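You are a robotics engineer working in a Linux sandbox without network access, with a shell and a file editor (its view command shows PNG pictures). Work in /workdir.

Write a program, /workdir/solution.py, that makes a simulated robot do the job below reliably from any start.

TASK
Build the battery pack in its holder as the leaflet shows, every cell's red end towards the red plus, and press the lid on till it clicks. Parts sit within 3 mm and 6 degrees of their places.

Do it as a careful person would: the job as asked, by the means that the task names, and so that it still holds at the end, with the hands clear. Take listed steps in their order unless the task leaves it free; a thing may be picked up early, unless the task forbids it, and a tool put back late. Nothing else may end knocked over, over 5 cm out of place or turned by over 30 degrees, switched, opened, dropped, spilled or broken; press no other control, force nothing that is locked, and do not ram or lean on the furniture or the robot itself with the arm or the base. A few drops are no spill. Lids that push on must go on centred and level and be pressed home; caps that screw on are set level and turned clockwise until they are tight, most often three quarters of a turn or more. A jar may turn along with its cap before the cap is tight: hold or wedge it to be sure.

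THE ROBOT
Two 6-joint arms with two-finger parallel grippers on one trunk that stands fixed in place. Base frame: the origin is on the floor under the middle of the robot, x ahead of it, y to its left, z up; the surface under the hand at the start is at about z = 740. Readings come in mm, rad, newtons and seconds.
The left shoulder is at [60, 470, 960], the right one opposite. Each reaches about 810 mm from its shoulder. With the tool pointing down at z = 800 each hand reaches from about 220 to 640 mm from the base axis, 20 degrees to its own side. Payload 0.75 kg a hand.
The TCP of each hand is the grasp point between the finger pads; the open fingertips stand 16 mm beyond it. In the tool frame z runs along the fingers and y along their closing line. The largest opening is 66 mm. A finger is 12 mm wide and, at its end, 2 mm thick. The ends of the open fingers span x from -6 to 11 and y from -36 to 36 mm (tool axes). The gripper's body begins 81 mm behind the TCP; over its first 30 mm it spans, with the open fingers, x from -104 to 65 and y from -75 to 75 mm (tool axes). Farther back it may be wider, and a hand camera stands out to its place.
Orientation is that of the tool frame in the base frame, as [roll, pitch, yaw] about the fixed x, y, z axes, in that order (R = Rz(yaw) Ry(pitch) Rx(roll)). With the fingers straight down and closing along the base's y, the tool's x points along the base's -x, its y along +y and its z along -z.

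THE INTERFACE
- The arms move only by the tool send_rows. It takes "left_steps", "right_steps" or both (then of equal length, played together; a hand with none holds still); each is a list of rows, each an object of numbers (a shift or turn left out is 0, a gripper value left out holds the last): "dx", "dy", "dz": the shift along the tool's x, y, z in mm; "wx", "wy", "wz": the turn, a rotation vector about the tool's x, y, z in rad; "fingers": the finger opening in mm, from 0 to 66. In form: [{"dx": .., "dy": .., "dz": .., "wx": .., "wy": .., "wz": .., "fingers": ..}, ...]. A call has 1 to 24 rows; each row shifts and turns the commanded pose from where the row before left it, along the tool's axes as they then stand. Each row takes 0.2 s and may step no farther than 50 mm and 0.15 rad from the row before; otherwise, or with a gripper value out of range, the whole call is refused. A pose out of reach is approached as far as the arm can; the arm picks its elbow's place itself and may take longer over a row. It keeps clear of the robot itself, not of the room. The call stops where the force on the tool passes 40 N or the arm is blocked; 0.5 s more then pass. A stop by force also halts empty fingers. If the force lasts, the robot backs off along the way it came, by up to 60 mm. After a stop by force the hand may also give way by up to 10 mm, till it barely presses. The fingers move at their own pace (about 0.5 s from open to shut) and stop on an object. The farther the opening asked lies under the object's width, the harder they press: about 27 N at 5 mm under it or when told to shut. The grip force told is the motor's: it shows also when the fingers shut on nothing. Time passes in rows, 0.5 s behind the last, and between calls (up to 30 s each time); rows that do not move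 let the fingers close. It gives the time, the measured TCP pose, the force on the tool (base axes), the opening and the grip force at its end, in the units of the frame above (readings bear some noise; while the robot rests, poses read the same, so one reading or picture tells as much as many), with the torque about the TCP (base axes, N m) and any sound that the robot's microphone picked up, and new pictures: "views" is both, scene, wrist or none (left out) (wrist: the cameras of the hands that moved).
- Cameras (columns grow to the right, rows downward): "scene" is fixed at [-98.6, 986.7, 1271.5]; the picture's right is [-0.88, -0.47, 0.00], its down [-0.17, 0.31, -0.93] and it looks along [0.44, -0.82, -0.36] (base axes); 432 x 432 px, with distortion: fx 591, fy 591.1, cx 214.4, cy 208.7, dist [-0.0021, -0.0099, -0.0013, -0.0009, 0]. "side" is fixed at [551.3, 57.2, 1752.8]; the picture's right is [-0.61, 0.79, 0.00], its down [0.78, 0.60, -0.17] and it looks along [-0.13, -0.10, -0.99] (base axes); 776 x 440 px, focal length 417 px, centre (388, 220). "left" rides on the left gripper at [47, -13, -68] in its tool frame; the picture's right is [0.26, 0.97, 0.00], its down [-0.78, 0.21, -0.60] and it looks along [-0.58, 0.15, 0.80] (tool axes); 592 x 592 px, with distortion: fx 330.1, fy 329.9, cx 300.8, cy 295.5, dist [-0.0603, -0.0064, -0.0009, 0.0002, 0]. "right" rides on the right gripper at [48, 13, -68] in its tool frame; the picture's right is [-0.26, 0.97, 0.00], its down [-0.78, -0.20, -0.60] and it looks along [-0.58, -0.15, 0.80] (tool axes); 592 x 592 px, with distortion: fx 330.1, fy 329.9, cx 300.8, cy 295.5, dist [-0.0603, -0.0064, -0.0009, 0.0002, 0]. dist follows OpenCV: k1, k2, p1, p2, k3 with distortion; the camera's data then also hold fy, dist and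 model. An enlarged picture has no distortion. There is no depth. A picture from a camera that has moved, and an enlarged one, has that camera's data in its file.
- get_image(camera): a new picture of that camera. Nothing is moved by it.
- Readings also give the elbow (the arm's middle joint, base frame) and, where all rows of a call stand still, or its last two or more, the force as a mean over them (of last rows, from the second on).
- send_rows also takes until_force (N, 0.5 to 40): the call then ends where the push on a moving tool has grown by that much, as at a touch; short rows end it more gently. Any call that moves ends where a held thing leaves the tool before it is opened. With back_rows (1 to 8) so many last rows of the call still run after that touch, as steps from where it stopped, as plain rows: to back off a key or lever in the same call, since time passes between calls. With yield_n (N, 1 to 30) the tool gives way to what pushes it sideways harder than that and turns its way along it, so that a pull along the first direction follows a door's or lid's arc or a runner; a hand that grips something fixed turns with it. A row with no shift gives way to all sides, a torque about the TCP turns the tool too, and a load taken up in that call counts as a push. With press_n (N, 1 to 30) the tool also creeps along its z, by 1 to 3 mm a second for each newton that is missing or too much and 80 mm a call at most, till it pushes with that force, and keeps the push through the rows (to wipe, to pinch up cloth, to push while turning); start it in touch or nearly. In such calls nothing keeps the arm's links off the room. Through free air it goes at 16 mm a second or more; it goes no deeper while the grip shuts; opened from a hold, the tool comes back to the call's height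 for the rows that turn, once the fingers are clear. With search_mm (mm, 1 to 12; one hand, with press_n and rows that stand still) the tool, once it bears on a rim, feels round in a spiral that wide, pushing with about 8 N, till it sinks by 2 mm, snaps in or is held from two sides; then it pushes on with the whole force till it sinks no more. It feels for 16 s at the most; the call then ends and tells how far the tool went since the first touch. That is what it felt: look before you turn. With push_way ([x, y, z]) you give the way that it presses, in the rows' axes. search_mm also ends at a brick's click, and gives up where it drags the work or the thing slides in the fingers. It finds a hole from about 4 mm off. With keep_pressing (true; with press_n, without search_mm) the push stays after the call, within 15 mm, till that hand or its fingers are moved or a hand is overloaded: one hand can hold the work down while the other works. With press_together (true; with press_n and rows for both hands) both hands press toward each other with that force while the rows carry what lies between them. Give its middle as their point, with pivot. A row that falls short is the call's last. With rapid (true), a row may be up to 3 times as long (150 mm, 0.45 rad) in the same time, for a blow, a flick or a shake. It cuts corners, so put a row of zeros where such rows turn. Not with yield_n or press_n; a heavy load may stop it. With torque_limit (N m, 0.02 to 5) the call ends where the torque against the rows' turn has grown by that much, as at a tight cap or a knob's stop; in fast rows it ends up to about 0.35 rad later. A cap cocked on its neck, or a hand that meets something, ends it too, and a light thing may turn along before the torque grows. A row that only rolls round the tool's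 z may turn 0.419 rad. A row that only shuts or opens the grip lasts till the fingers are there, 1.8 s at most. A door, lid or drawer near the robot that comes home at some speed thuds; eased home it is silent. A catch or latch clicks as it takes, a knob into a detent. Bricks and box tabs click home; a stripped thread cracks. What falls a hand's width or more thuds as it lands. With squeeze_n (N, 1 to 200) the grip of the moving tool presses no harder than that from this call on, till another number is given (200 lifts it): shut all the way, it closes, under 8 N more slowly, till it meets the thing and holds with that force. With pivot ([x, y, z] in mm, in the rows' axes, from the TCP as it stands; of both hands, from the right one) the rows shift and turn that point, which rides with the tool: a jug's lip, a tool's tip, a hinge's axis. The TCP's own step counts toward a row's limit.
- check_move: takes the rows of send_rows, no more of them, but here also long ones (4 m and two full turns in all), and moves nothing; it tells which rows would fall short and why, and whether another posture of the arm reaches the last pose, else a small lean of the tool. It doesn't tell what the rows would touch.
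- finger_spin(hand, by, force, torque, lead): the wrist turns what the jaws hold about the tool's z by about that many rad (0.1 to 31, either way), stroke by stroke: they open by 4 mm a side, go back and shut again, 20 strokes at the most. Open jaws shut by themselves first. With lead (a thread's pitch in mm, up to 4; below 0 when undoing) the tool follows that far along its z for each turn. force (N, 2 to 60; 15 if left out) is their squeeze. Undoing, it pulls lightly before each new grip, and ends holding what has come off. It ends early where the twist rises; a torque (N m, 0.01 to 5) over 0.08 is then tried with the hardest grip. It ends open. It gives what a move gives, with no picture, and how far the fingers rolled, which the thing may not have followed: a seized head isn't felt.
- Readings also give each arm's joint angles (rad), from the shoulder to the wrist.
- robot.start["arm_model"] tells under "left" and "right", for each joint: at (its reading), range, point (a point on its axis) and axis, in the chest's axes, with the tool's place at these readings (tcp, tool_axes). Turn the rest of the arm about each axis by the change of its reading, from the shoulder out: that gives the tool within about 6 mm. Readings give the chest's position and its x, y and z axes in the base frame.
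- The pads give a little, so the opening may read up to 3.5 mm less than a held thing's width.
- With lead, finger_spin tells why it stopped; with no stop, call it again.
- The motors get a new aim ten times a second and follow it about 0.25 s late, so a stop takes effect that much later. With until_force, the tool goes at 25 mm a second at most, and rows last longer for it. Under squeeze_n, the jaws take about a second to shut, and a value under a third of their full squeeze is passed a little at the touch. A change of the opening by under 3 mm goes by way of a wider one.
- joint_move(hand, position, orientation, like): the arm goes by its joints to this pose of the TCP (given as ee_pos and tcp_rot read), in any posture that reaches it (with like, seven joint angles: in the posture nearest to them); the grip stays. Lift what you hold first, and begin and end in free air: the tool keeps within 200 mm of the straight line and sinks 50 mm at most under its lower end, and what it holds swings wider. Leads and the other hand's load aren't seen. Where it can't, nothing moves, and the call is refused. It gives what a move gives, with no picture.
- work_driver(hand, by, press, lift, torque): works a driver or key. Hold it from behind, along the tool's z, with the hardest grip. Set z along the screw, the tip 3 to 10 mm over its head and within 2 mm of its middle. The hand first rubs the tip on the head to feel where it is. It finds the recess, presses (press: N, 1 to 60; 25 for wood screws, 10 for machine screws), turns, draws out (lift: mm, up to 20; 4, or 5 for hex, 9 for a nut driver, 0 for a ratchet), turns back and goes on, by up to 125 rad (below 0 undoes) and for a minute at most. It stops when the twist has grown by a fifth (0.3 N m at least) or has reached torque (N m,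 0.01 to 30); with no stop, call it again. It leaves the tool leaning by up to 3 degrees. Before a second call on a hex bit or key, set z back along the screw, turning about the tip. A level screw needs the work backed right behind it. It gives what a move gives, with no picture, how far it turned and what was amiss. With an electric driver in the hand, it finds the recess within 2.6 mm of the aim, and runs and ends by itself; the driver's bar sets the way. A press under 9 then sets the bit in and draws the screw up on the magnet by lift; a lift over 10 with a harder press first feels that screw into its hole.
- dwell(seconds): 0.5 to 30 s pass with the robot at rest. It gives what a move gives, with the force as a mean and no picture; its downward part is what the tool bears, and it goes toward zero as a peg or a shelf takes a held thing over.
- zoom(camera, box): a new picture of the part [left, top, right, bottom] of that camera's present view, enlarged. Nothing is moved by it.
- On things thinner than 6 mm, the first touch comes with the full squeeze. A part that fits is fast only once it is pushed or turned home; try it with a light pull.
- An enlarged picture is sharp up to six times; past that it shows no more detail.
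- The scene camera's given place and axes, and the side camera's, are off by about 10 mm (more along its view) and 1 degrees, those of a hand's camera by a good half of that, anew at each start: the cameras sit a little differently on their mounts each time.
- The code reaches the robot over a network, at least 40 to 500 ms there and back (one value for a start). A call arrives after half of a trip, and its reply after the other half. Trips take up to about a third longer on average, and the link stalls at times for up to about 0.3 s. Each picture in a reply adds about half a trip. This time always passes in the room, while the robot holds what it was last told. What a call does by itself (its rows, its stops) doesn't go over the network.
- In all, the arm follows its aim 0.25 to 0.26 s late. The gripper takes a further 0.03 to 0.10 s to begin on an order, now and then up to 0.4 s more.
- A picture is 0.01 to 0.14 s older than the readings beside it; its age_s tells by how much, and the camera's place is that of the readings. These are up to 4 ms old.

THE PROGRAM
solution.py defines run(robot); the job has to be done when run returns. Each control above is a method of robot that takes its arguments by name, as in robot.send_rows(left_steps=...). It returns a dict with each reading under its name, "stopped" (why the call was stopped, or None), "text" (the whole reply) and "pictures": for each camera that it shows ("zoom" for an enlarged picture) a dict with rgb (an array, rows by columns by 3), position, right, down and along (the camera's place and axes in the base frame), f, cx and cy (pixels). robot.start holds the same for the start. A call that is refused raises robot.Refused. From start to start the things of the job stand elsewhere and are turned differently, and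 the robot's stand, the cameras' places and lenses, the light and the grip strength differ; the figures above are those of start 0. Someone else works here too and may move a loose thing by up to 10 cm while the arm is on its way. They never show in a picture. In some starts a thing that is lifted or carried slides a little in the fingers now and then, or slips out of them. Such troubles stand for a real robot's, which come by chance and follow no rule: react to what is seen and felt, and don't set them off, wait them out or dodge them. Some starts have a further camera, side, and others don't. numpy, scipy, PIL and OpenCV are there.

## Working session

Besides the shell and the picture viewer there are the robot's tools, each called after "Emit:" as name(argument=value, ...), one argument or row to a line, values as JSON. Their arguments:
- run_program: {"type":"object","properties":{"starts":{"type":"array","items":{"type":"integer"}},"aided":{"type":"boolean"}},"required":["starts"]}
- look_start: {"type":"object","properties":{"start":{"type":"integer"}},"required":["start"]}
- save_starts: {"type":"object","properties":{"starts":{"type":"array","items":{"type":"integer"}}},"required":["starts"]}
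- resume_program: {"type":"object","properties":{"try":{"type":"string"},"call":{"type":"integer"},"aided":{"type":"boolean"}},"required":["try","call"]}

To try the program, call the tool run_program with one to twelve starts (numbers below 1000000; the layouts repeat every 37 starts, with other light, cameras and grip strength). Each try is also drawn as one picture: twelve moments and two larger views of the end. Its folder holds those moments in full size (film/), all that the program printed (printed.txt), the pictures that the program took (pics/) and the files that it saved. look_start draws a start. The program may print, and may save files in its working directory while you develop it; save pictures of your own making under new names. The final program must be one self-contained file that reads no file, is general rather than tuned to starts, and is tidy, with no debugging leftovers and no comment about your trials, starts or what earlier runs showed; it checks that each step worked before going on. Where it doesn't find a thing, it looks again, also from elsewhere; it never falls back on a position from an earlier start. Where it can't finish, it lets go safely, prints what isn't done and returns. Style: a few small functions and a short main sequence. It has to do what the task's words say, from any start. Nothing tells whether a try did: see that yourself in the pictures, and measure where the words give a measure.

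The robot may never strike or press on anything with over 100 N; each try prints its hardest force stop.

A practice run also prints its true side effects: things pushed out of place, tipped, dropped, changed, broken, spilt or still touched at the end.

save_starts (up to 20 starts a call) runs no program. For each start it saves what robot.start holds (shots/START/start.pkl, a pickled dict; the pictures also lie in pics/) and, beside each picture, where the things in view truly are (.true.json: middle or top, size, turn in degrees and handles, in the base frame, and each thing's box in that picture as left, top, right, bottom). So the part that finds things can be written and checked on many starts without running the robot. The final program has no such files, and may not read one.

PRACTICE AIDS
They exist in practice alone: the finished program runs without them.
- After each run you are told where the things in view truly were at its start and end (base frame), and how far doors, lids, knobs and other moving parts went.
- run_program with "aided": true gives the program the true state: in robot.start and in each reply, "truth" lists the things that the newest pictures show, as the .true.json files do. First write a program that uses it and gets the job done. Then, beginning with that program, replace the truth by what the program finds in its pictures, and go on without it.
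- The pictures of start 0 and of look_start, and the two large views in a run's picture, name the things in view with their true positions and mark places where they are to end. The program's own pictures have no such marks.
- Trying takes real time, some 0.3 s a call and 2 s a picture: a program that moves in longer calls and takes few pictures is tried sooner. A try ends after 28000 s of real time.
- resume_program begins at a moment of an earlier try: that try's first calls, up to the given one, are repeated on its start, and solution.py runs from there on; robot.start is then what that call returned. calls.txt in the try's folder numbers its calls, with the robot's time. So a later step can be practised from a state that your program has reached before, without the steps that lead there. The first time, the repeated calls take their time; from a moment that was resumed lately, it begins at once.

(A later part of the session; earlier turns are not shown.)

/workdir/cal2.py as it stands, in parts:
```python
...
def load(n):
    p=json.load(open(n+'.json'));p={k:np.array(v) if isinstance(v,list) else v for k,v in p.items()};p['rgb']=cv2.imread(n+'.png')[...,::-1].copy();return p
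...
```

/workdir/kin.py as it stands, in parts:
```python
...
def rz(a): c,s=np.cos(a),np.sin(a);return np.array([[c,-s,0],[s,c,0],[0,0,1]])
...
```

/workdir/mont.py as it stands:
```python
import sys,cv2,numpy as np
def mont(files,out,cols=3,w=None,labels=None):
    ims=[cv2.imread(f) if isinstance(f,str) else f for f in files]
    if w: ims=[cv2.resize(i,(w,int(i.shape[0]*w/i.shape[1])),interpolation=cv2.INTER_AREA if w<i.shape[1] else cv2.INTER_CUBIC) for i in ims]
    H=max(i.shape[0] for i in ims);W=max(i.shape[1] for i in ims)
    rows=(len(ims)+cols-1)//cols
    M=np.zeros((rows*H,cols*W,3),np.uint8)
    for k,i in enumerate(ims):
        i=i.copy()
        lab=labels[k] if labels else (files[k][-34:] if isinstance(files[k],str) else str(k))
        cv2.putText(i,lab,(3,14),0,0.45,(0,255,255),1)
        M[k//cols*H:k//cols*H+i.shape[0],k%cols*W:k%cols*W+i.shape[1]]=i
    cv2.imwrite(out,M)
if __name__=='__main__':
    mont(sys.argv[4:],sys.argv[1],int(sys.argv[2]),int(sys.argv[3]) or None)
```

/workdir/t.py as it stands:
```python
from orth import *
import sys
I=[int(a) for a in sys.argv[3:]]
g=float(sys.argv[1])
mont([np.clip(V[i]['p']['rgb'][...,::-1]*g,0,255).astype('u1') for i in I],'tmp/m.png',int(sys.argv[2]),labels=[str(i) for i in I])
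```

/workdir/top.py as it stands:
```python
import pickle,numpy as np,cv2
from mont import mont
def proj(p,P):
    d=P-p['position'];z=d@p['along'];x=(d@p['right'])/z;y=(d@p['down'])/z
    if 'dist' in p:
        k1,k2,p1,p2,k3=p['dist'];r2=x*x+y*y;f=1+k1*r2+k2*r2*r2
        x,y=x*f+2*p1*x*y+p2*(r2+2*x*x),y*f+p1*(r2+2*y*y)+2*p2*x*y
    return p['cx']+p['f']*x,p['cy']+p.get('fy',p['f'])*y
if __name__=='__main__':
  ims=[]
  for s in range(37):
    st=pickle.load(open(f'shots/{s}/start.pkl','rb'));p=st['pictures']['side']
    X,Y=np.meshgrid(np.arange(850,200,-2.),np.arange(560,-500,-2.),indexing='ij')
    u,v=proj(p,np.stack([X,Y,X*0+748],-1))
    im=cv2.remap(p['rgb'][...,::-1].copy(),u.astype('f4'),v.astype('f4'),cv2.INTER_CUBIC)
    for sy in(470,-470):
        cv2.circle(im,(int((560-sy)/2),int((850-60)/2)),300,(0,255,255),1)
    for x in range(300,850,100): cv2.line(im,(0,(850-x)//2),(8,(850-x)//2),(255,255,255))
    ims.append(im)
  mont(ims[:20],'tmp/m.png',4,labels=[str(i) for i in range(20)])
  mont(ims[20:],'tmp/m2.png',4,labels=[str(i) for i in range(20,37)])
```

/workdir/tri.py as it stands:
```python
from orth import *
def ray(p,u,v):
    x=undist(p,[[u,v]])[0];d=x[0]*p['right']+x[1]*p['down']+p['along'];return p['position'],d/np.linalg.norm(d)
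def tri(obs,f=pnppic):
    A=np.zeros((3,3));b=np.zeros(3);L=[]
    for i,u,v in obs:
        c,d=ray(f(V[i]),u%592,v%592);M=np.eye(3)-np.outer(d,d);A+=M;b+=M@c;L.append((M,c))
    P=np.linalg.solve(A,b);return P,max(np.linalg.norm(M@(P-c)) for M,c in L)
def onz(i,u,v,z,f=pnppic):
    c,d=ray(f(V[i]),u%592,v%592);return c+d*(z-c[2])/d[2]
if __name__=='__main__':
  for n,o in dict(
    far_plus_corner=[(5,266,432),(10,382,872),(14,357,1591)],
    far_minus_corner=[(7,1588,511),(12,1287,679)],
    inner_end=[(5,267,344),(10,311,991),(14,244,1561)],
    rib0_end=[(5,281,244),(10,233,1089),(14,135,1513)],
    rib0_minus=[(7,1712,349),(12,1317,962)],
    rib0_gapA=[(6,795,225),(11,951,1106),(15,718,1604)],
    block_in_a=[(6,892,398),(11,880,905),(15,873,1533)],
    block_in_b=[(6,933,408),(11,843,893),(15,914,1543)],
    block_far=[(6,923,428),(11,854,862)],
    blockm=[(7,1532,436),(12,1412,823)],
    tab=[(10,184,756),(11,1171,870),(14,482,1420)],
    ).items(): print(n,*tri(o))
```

View /workdir/tmp/m.png

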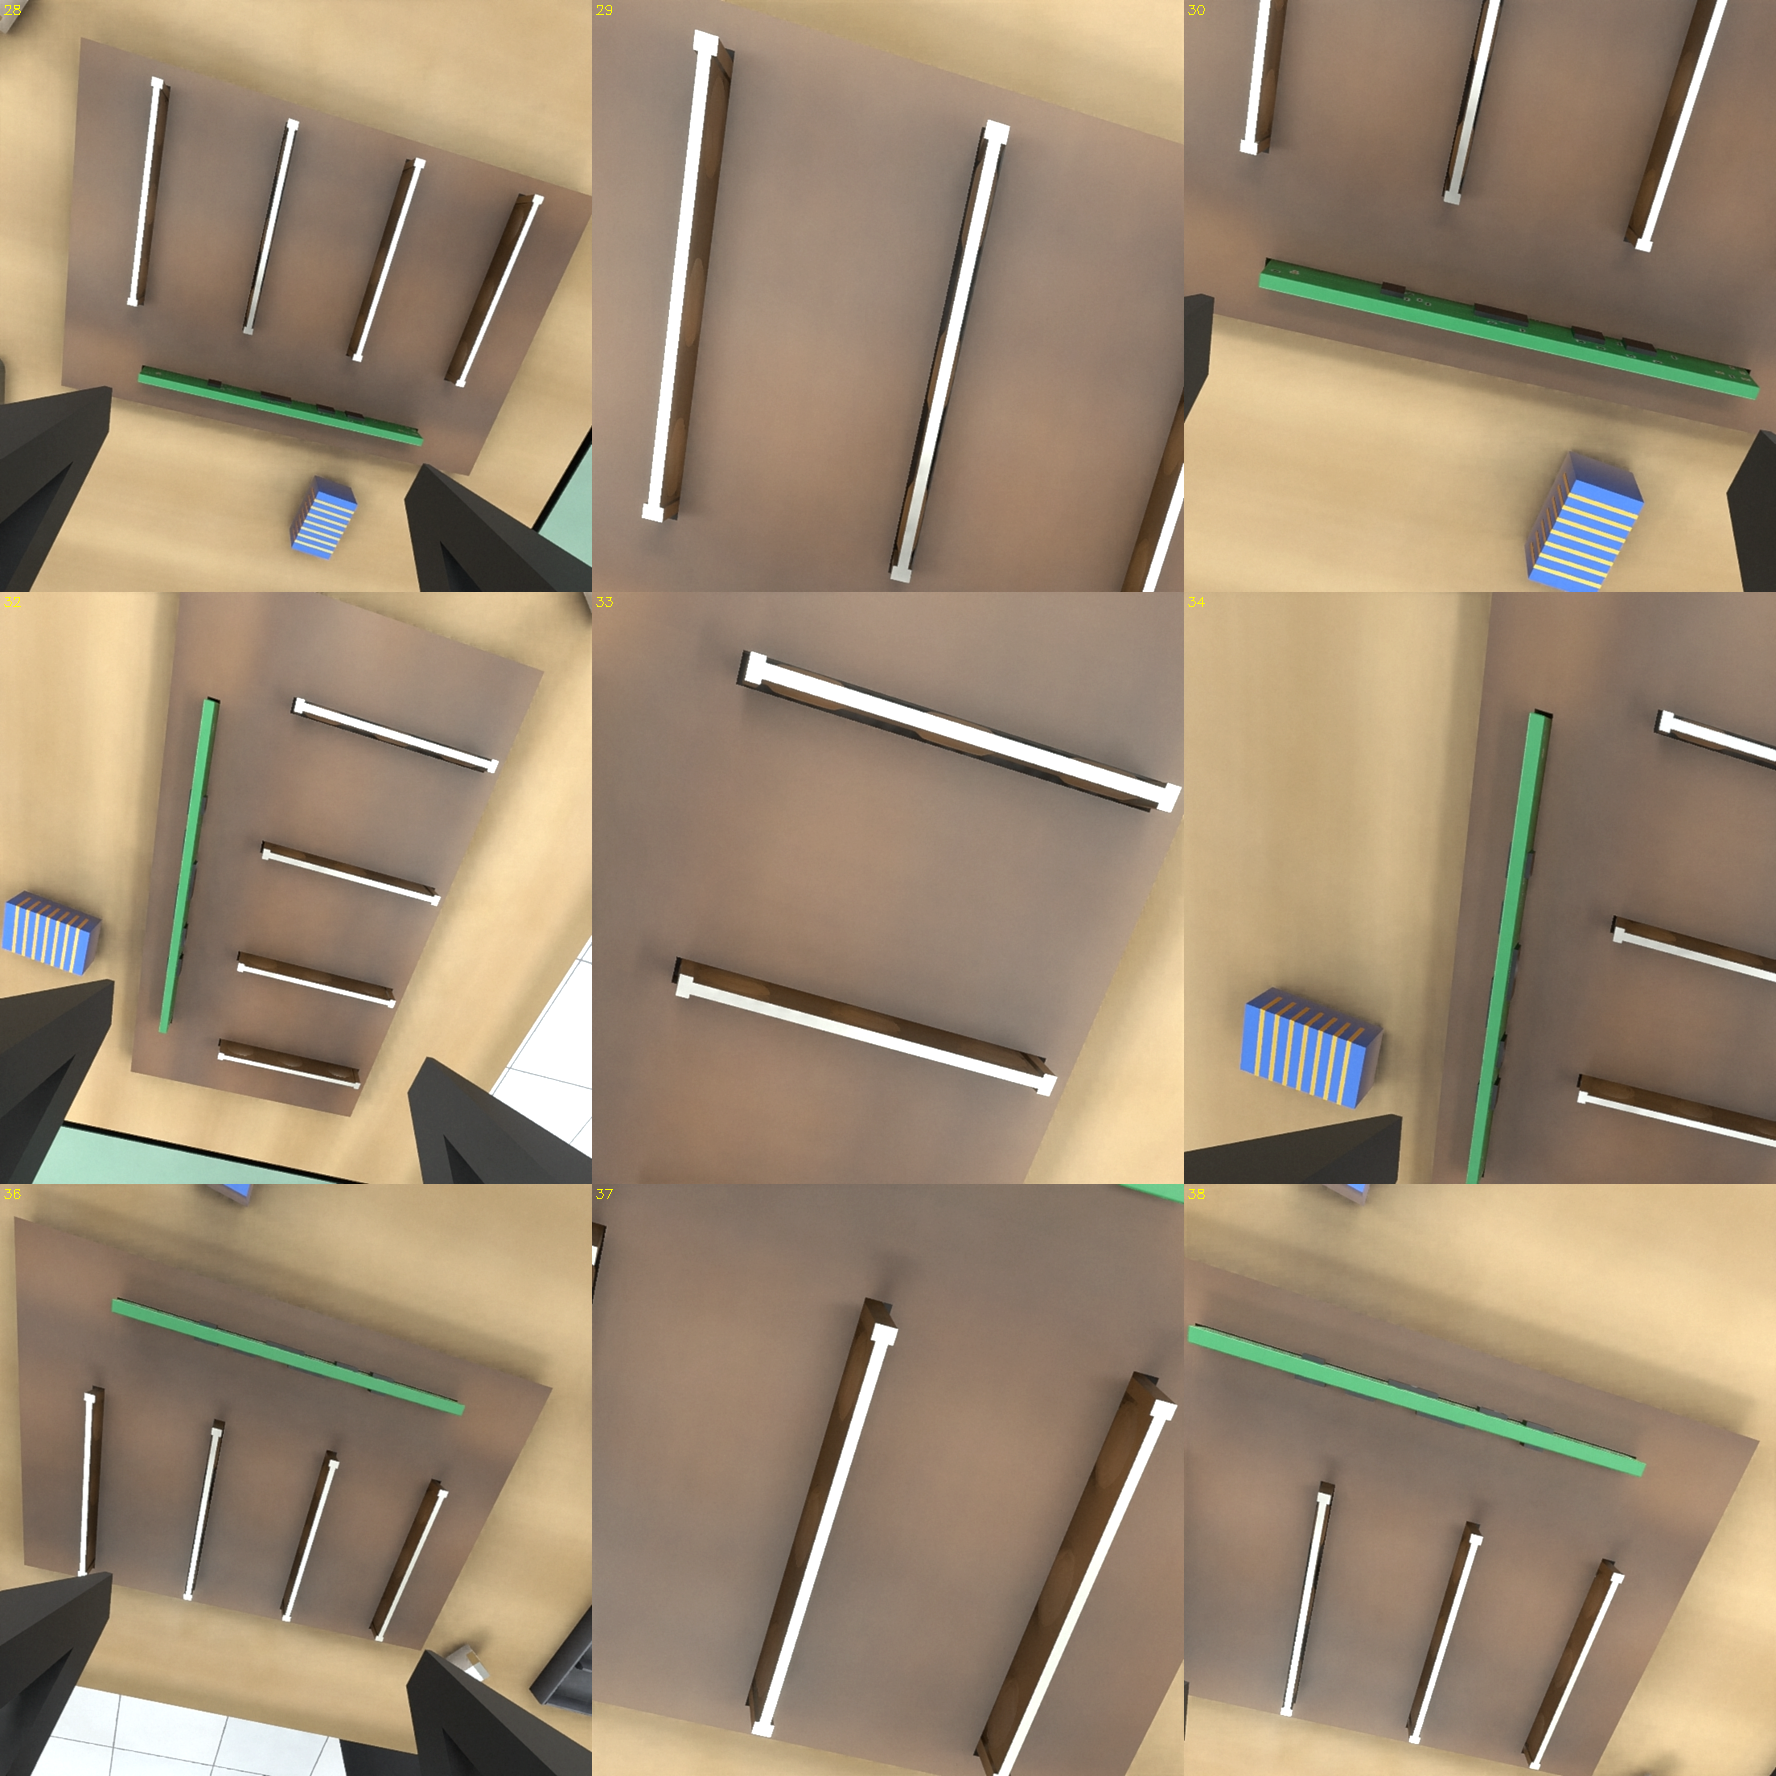

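```bash
cd /workdir; python3 t.py 1.0 4 40 42 44 46 48 50 80 83 58 61 66 69; cp tmp/m.png tmp/m2.png; python3 t.py 1.0 4 57 59 60 62 78 81 84 27;
```

```text
(no output)
```

View /workdir/tmp/m2.png

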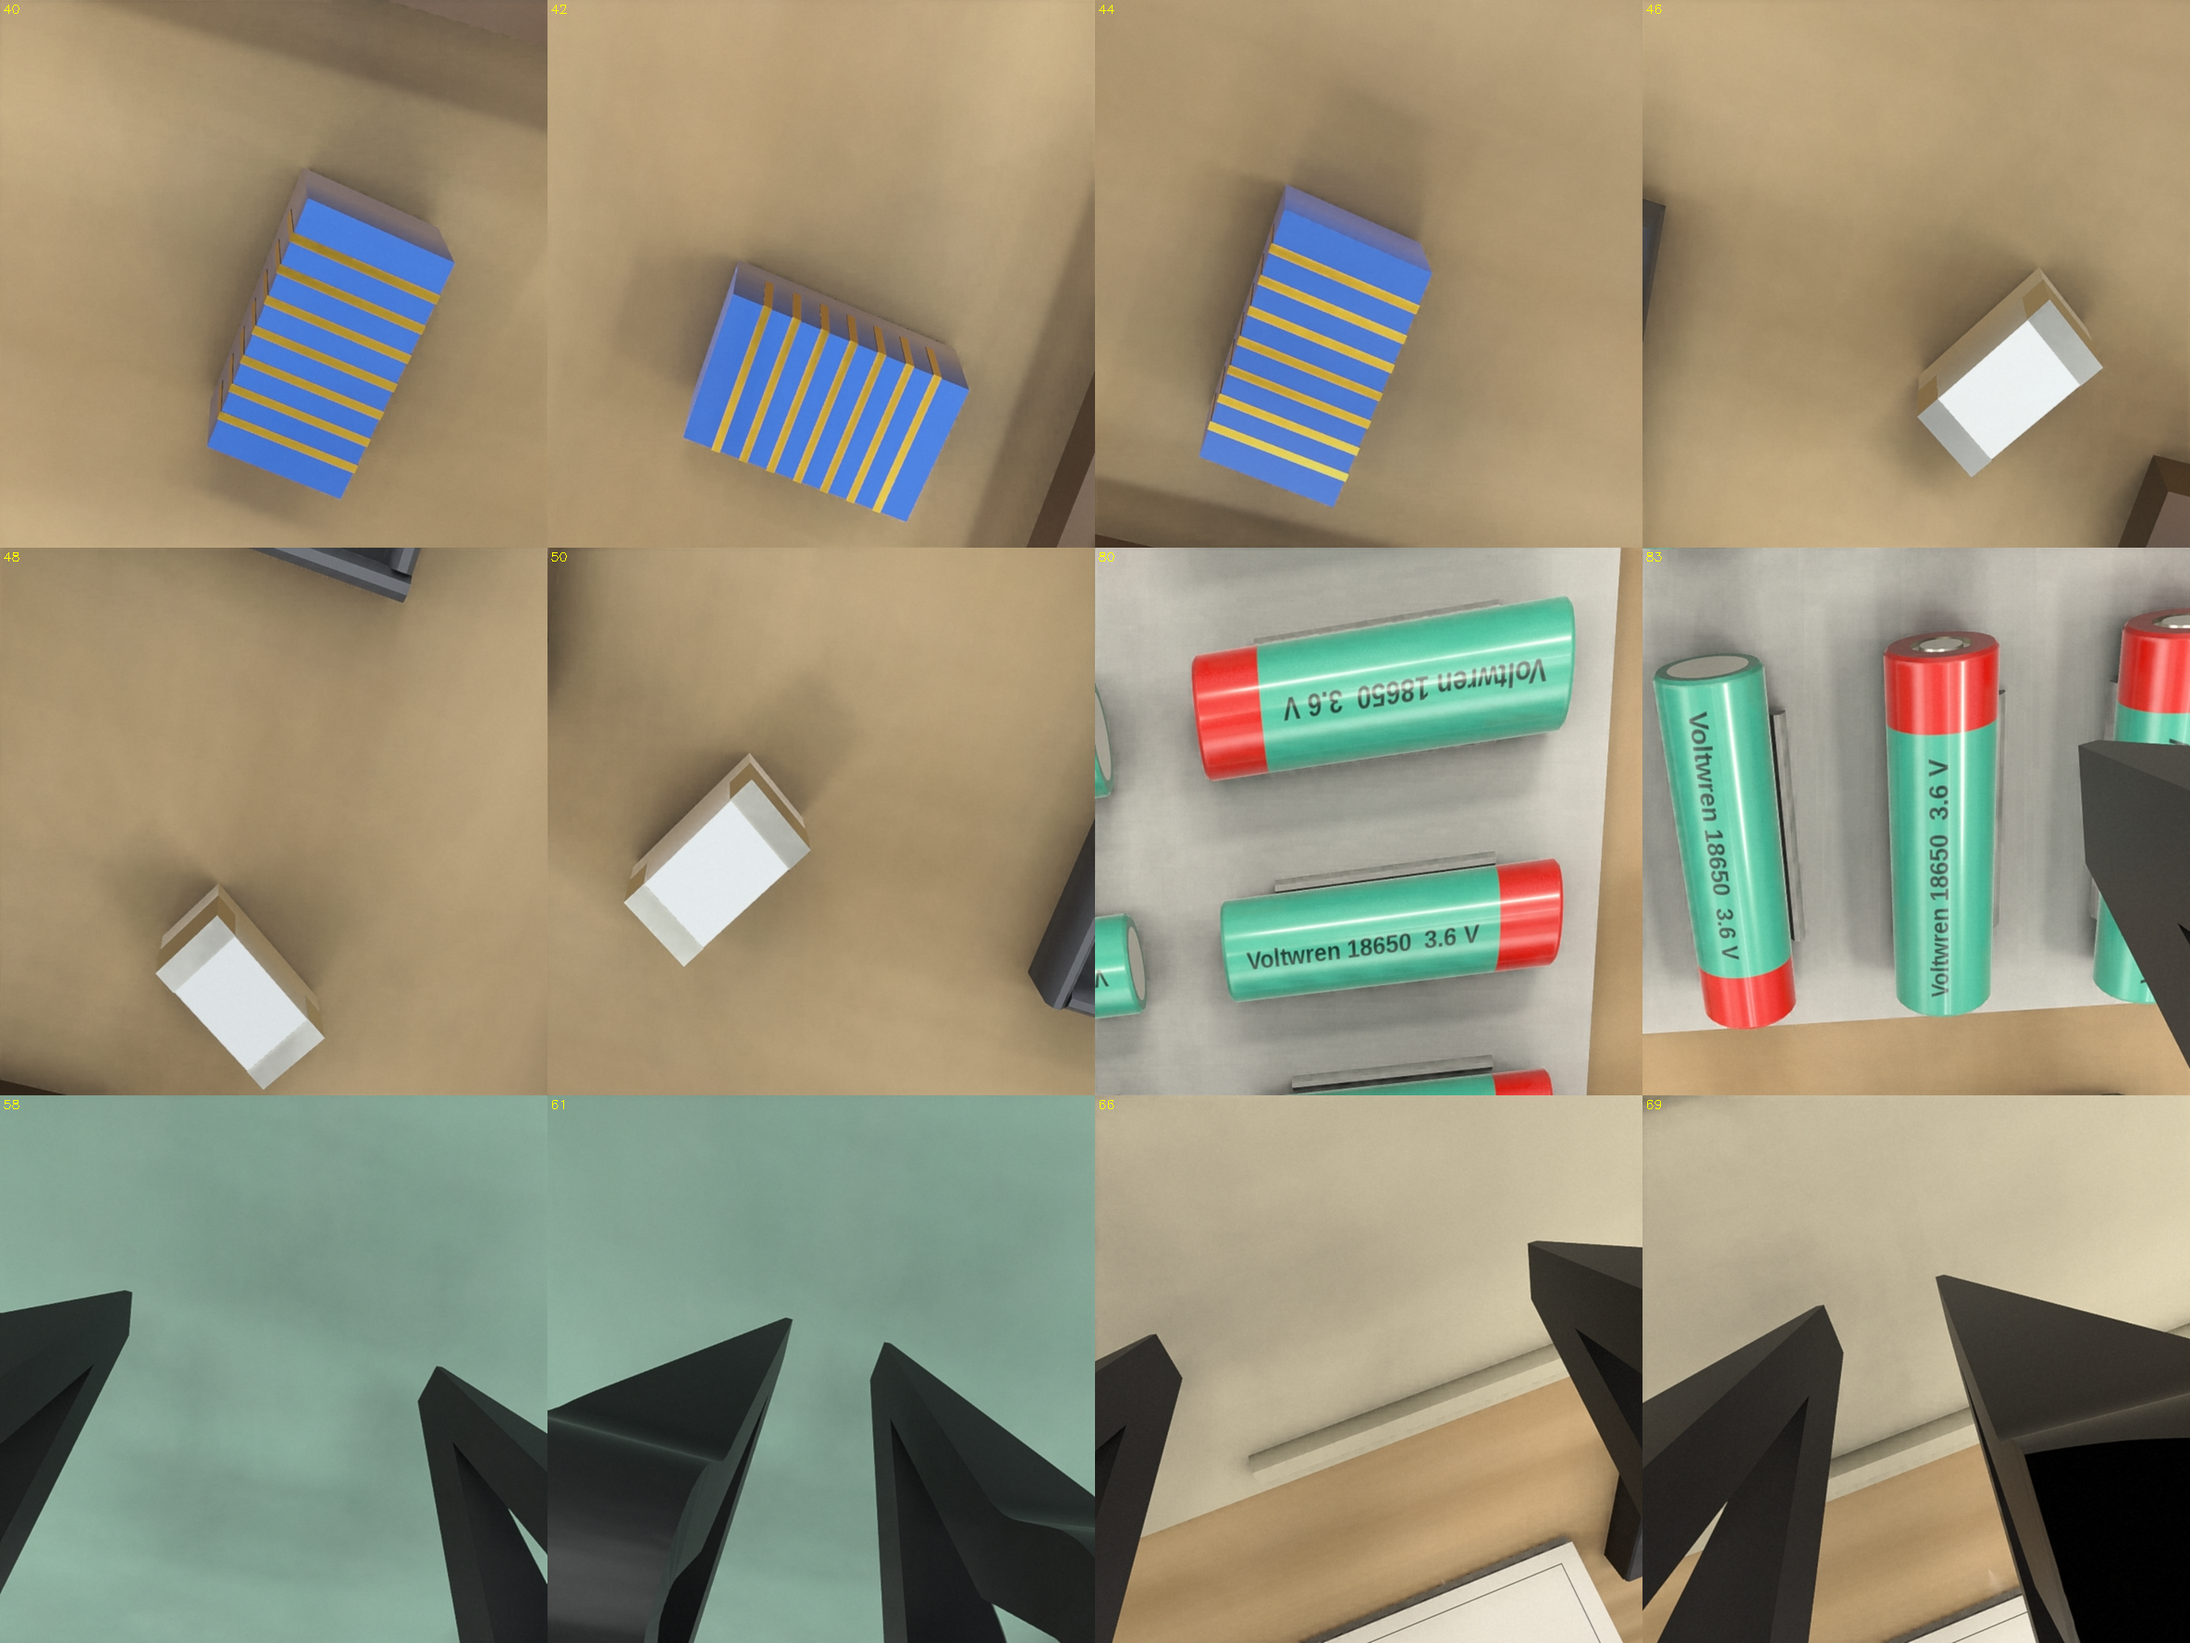

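View /workdir/tmp/m.png

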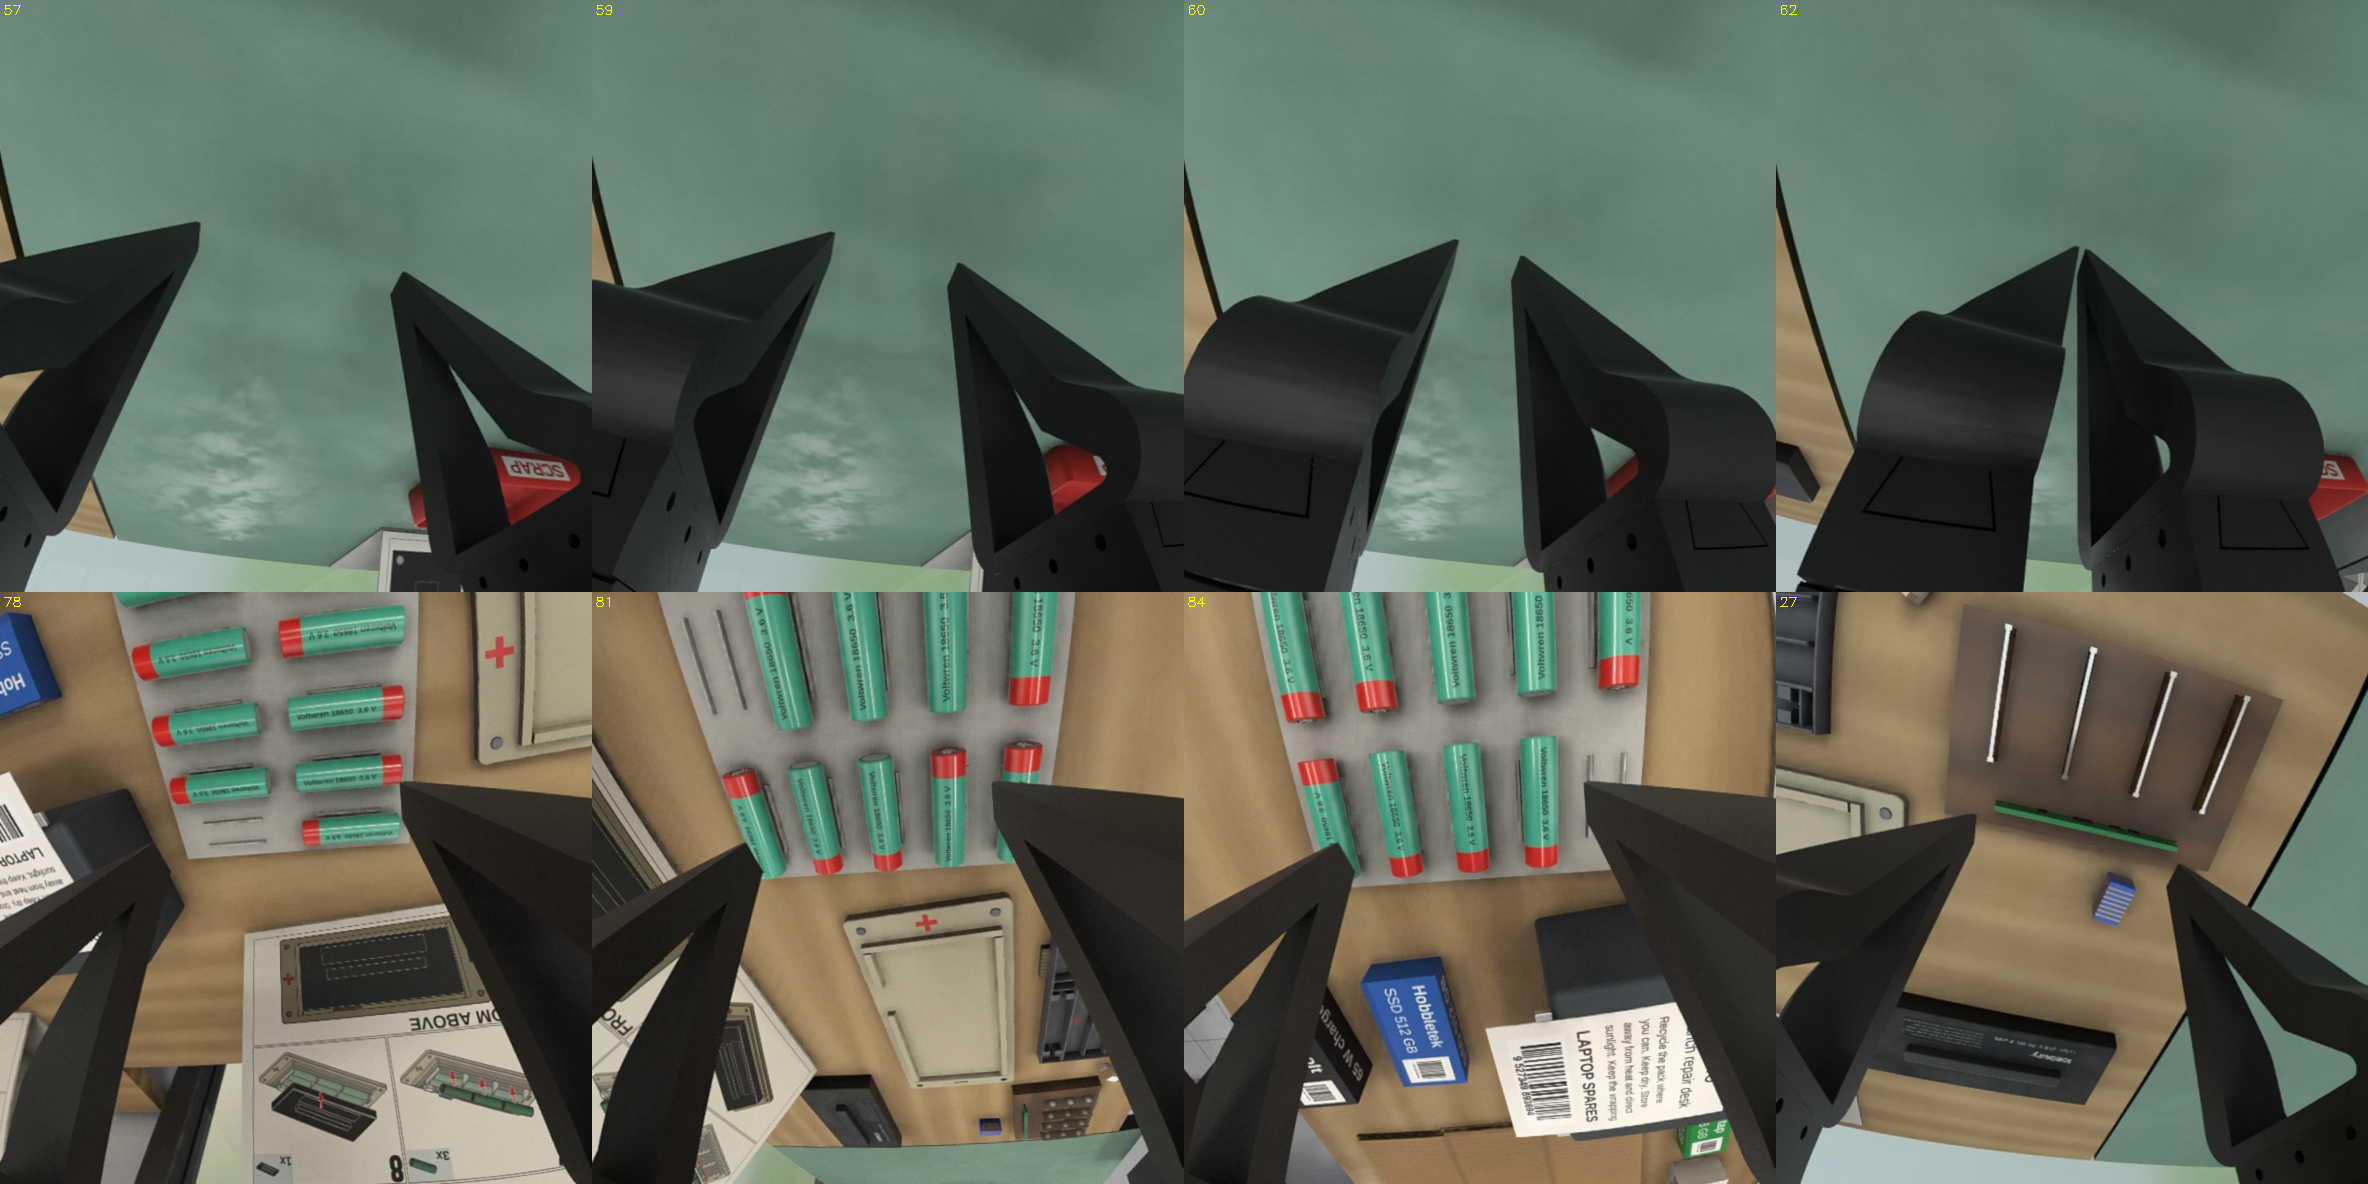

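```bash
cd /workdir; cat > t2.py <<'E'
from tri import *
f=lambda v:v['pic']
def show(D):
  for n,o in D.items():
    P,e=tri(o,f);print(f'{n:12s}',P,round(e,2));D[n]=P
  return D
H=show(dict(s_pf=[(19,395,141),(22,1505,456),(25,1055,995)],s_pn=[(19,256,512),(22,1446,118),(25,690,913)],
 s_mf=[(20,778,78),(23,276,1111)],s_mn=[(20,749,480),(23,536,850)],plus=[(19,318,336),(22,1485,320),(25,878,955)],minus=[(20,767,293),(23,382,1002)],
 rim_pn=[(19,219,517),(22,1491,129),(25,678,893)],rim_pf=[(19,366,109),(25,1091,981),(22,1537,483)],rim_mn=[(20,789,503),(23,501,826)],rim_mf=[(20,826,72),(23,232,1113)],
 gap_a=[(19,189,49),(25,1160,861),(22,1672,515)],gap_a_in=[(19,182,72),(25,1140,857)],gap_a_bot=[(19,170,86),(25,1129,838)],gap_b=[(26,1455,1005),(18,355,1265)]))
c=(H['s_pf']+H['s_pn']+H['s_mf']+H['s_mn'])/4;u=H['s_pf']+H['s_pn']-H['s_mf']-H['s_mn'];a=np.arctan2(u[1],u[0]);print(c,np.degrees(a));c[2]=740
for n,P in H.items(): print(n,(P-c)@rz(a))
L=show(dict(c1=[(52,55,1300),(54,1021,1532)],c2=[(52,496,1370),(54,691,1436),(56,1470,1548)],c3=[(52,467,1553),(54,661,1244),(56,1355,1541)],c4=[(52,45,1504),(54,1147,1421)],c3b=[(54,677,1225),(56,1348,1525)],
 b1=[(52,131,1395),(54,1016,1488),(56,1575,1264)],b2=[(52,414,1436),(54,759,1414),(56,1440,1518)],b3=[(52,411,1460),(54,759,1396),(56,1428,1515)],b4=[(52,129,1423),(54,1019,1473),(56,1548,1245)],b3b=[(52,409,1467),(54,761,1381)]))
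c=(L['c1']+L['c2']+L['c3']+L['c4'])/4;u=L['c2']+L['c3']-L['c1']-L['c4'];a=np.arctan2(u[1],u[0]);print(c,np.degrees(a));c[2]=740
for n,P in L.items(): print(n,(P-c)@rz(a))
E
python3 t2.py
```

```text
s_pf         [506.33 -89.61 748.47] 0.6
s_pn         [407.4  -89.12 748.14] 0.79
s_mf         [508.59 165.2  748.92] 0.64
s_mn         [409.66 166.95 747.54] 0.24
plus         [456.78 -88.36 748.48] 1.06
minus        [459.34 165.19 748.18] 0.71
rim_pn       [404.37 -75.71 753.78] 0.7
rim_pf       [511.11 -77.08 751.97] 1.39
rim_mn       [406.34 154.65 748.65] 0.4
rim_mf       [513.26 152.9  749.77] 0.22
gap_a        [509.99 -27.57 753.18] 1.09
gap_a_in     [505.58 -28.61 752.66] 0.43
gap_a_bot    [503.18 -28.43 747.65] 0.21
gap_b        [510.41  12.09 753.35] 0.38
[457.99  38.35 748.27] -90.5069921092658
s_pf [127.53  49.46   8.47]
s_pn [127.92 -49.46   8.14]
s_mf [-127.29   49.47    8.92]
s_mn [-128.16  -49.47    7.54]
plus [126.72  -0.09   8.48]
minus [-126.85    0.23    8.18]
rim_pn [114.53 -52.61  13.78]
rim_pf [114.96  54.14  11.97]
rim_mn [-115.84  -52.68    8.65]
rim_mf [-115.03   54.25    9.77]
gap_a [65.46 52.58 13.18]
gap_a_in [66.54 48.18 12.66]
gap_a_bot [66.39 45.78  7.65]
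gap_b [25.8  52.65 13.35]
c1           [669.46 361.94 759.49] 0.66
c2           [660.97 145.65 758.86] 0.45
c3           [570.08 147.96 755.83] 2.03
c4           [577.18 367.34 755.77] 0.25
c3b          [567.4  150.14 743.33] 0.69
b1           [624.63 324.78 772.63] 3.92
b2           [620.22 188.82 770.84] 1.78
b3           [611.02 188.75 769.17] 1.02
b4           [615.85 325.31 767.08] 1.06
b3b          [608.38 187.61 763.94] 0.68
[619.42 255.72 757.49] -92.05016294665592
c1 [-107.94   46.21   19.49]
c2 [108.51  45.45  18.86]
c3 [109.46 -45.45  15.83]
c4 [-110.03  -46.21   15.77]
c3b [107.38 -48.21   3.33]
b1 [-69.2    2.74  32.63]
b2 [66.83  3.19 30.84]
b3 [67.23 -6.   29.17]
b4 [-69.42  -6.06  27.08]
b3b [68.47 -8.6  23.94]
```

```bash
cd /workdir; cat > lay.py <<'E'
import pickle,json,numpy as np,cv2,glob
from top import proj
from mont import mont
from scipy.optimize import least_squares
from kin import *
out={};ims=[]
for s in range(37):
    st=pickle.load(open(f'shots/{s}/start.pkl','rb'));p=st['pictures']['side']
    T=json.load(open(glob.glob(f'shots/{s}/pics/*side.true.json')[0]))
    if s==0: print(str(T)[:900])
E
python3 lay.py; ls shots/0 shots/0/pics
```

```text
{'time_s': 0.0, 'things': [{'name': 'grey pack shell', 'centre': [347.0, -3.0, 746.0], 'size': [216.0, 98.0, 13.0], 'yaw': -85.0, 'tilt': 0, 'foot_top_z': [740.0, 753.0], 'box': [373, 172, 455, 238]}, {'name': 'nickel contact plate', 'centre': [454.0, 308.0, 755.0], 'size': [3.0, 62.0, 18.0], 'yaw': -89.0, 'tilt': 0, 'foot_top_z': [746.0, 764.0], 'box': [492, 316, 509, 340]}, {'name': 'nickel contact plate', 'centre': [455.0, 268.0, 755.0], 'size': [3.0, 62.0, 18.0], 'yaw': -89.0, 'tilt': 0, 'foot_top_z': [746.0, 764.0], 'box': [478, 306, 495, 329]}, {'name': 'nickel contact plate', 'centre': [456.0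, 228.0, 755.0], 'size': [3.0, 62.0, 18.0], 'yaw': -89.0, 'tilt': 0, 'foot_top_z': [746.0, 764.0], 'box': [463, 295, 480, 318]}, {'name': 'nickel contact plate', 'centre': [456.0, 188.0, 755.0], 'size': [3.0, 62.0, 18.0], 'yaw': -89.0, 'tilt': 0, 'foot_top_z': [746.0, 764.0], 'box': [449, 285,
shots/0:
pics
start.pkl

shots/0/pics:
000_left.json
000_left.png
000_left.true.json
000_right.json
000_right.png
000_right.true.json
000_scene.json
000_scene.png
000_scene.true.json
000_side.json
000_side.png
000_side.true.json
```

```bash
cd /workdir; cat > lay.py <<'E'
import pickle,json,numpy as np,cv2,glob
from top import proj
from mont import mont
from scipy.optimize import least_squares
from kin import *
out={};ims=[]
for s in range(37):
    st=pickle.load(open(f'shots/{s}/start.pkl','rb'));p=dict(st['pictures']['side'])
    T=json.load(open(f'shots/{s}/pics/000_side.true.json'))['things']
    P=np.array([t['centre'] for t in T]);B=np.array([[(t['box'][0]+t['box'][2])/2,(t['box'][1]+t['box'][3])/2] for t in T])
    # truth boxes are drawn through the true camera?
    e=np.array(proj(p,P)).T-B
    p['cx']-=np.median(e[:,0]);p['cy']-=np.median(e[:,1])
    X,Y=np.meshgrid(np.arange(900,200,-1.),np.arange(620,-560,-1.),indexing='ij')
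    u,v=proj(p,np.stack([X,Y,X*0+752],-1))
    im=cv2.remap(p['rgb'][...,::-1].copy(),u.astype('f4'),v.astype('f4'),cv2.INTER_CUBIC)
    g=im.astype('f4');V=g.max(2);tb=np.median(V[300:600,300:900])
    m=cv2.morphologyEx(((V<0.5*tb)&(g[...,2]-g[...,0]<0.2*V+4)).astype('u1'),cv2.MORPH_OPEN,np.ones((15,15)))
    m=cv2.morphologyEx(m,cv2.MORPH_CLOSE,np.ones((13,13)))
    best=None
    for c in cv2.findContours(m,cv2.RETR_EXTERNAL,cv2.CHAIN_APPROX_NONE)[0]:
        (cx,cy),(w,h),a=cv2.minAreaRect(c)
        if w<h:w,h,a=h,w,a+90
        sc=abs(w-216)+abs(h-92)
        if 620-cx>100 and 900-cy>480 and (best is None or sc<best[0]): best=(sc,900-cy,620-cx,(-a)%180-90,((cx,cy),(w,h),a))
    # holder: beige template
    b=(g[...,2]-g[...,0])/V;bt=np.median(b[300:600,300:900]);hm=((b<bt*.72)&(b>bt*.72-.22)&(V>.7*tb)&(V<1.25*tb)&(abs(g[...,2]-g[...,1])<.07*V)).astype('f4')
    r=cv2.blur(hm,(275,120))-.8*cv2.blur(hm,(305,140));r[:320]=-1;r[480:]=-1;r[:,:470]=-1;r[:,770:]=-1;cy,cx=np.unravel_index(r.argmax(),r.shape)
    cv2.rectangle(im,(cx-137,cy-60),(cx+137,cy+60),(0,0,255),2)
    if best: cv2.drawContours(im,[cv2.boxPoints(best[4]).astype(int)],0,(0,0,255),2)
    out[s]=dict(holder=(900-cy,620-cx),lid=best and best[1:4],things=T)
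    print(s,'H',900-cy,620-cx,'L',best and np.round(best[:4]).astype(int))
    ims.append(im)
pickle.dump(out,open('lay.pkl','wb'))
mont(ims,'tmp/m.png',5,400,labels=[str(i) for i in range(37)])
E
python3 lay.py
```

```text
0 H 454 -135 L [  7 677 233 -34]
1 H 531 -138 L [167 850 326 -78]
2 H 580 150 L [  9 716 283 -33]
3 H 580 150 L [ 13 668 227 -77]
4 H 580 150 L [  9 646 441  74]
5 H 580 150 L [ 17 727 410 -46]
6 H 560 -149 L [139 804 375  60]/workdir/lay.py:27: RuntimeWarning: invalid value encountered in divide
  b=(g[...,2]-g[...,0])/V;bt=np.median(b[300:600,300:900]);hm=((b<bt*.72)&(b>bt*.72-.22)&(V>.7*tb)&(V<1.25*tb)&(abs(g[...,2]-g[...,1])<.07*V)).astype('f4')
Traceback (most recent call last):
  File "/workdir/lay.py", line 10, in <module>
    P=np.array([t['centre'] for t in T]);B=np.array([[(t['box'][0]+t['box'][2])/2,(t['box'][1]+t['box'][3])/2] for t in T])
                                                       ~^^^^^^^
KeyError: 'box'
```

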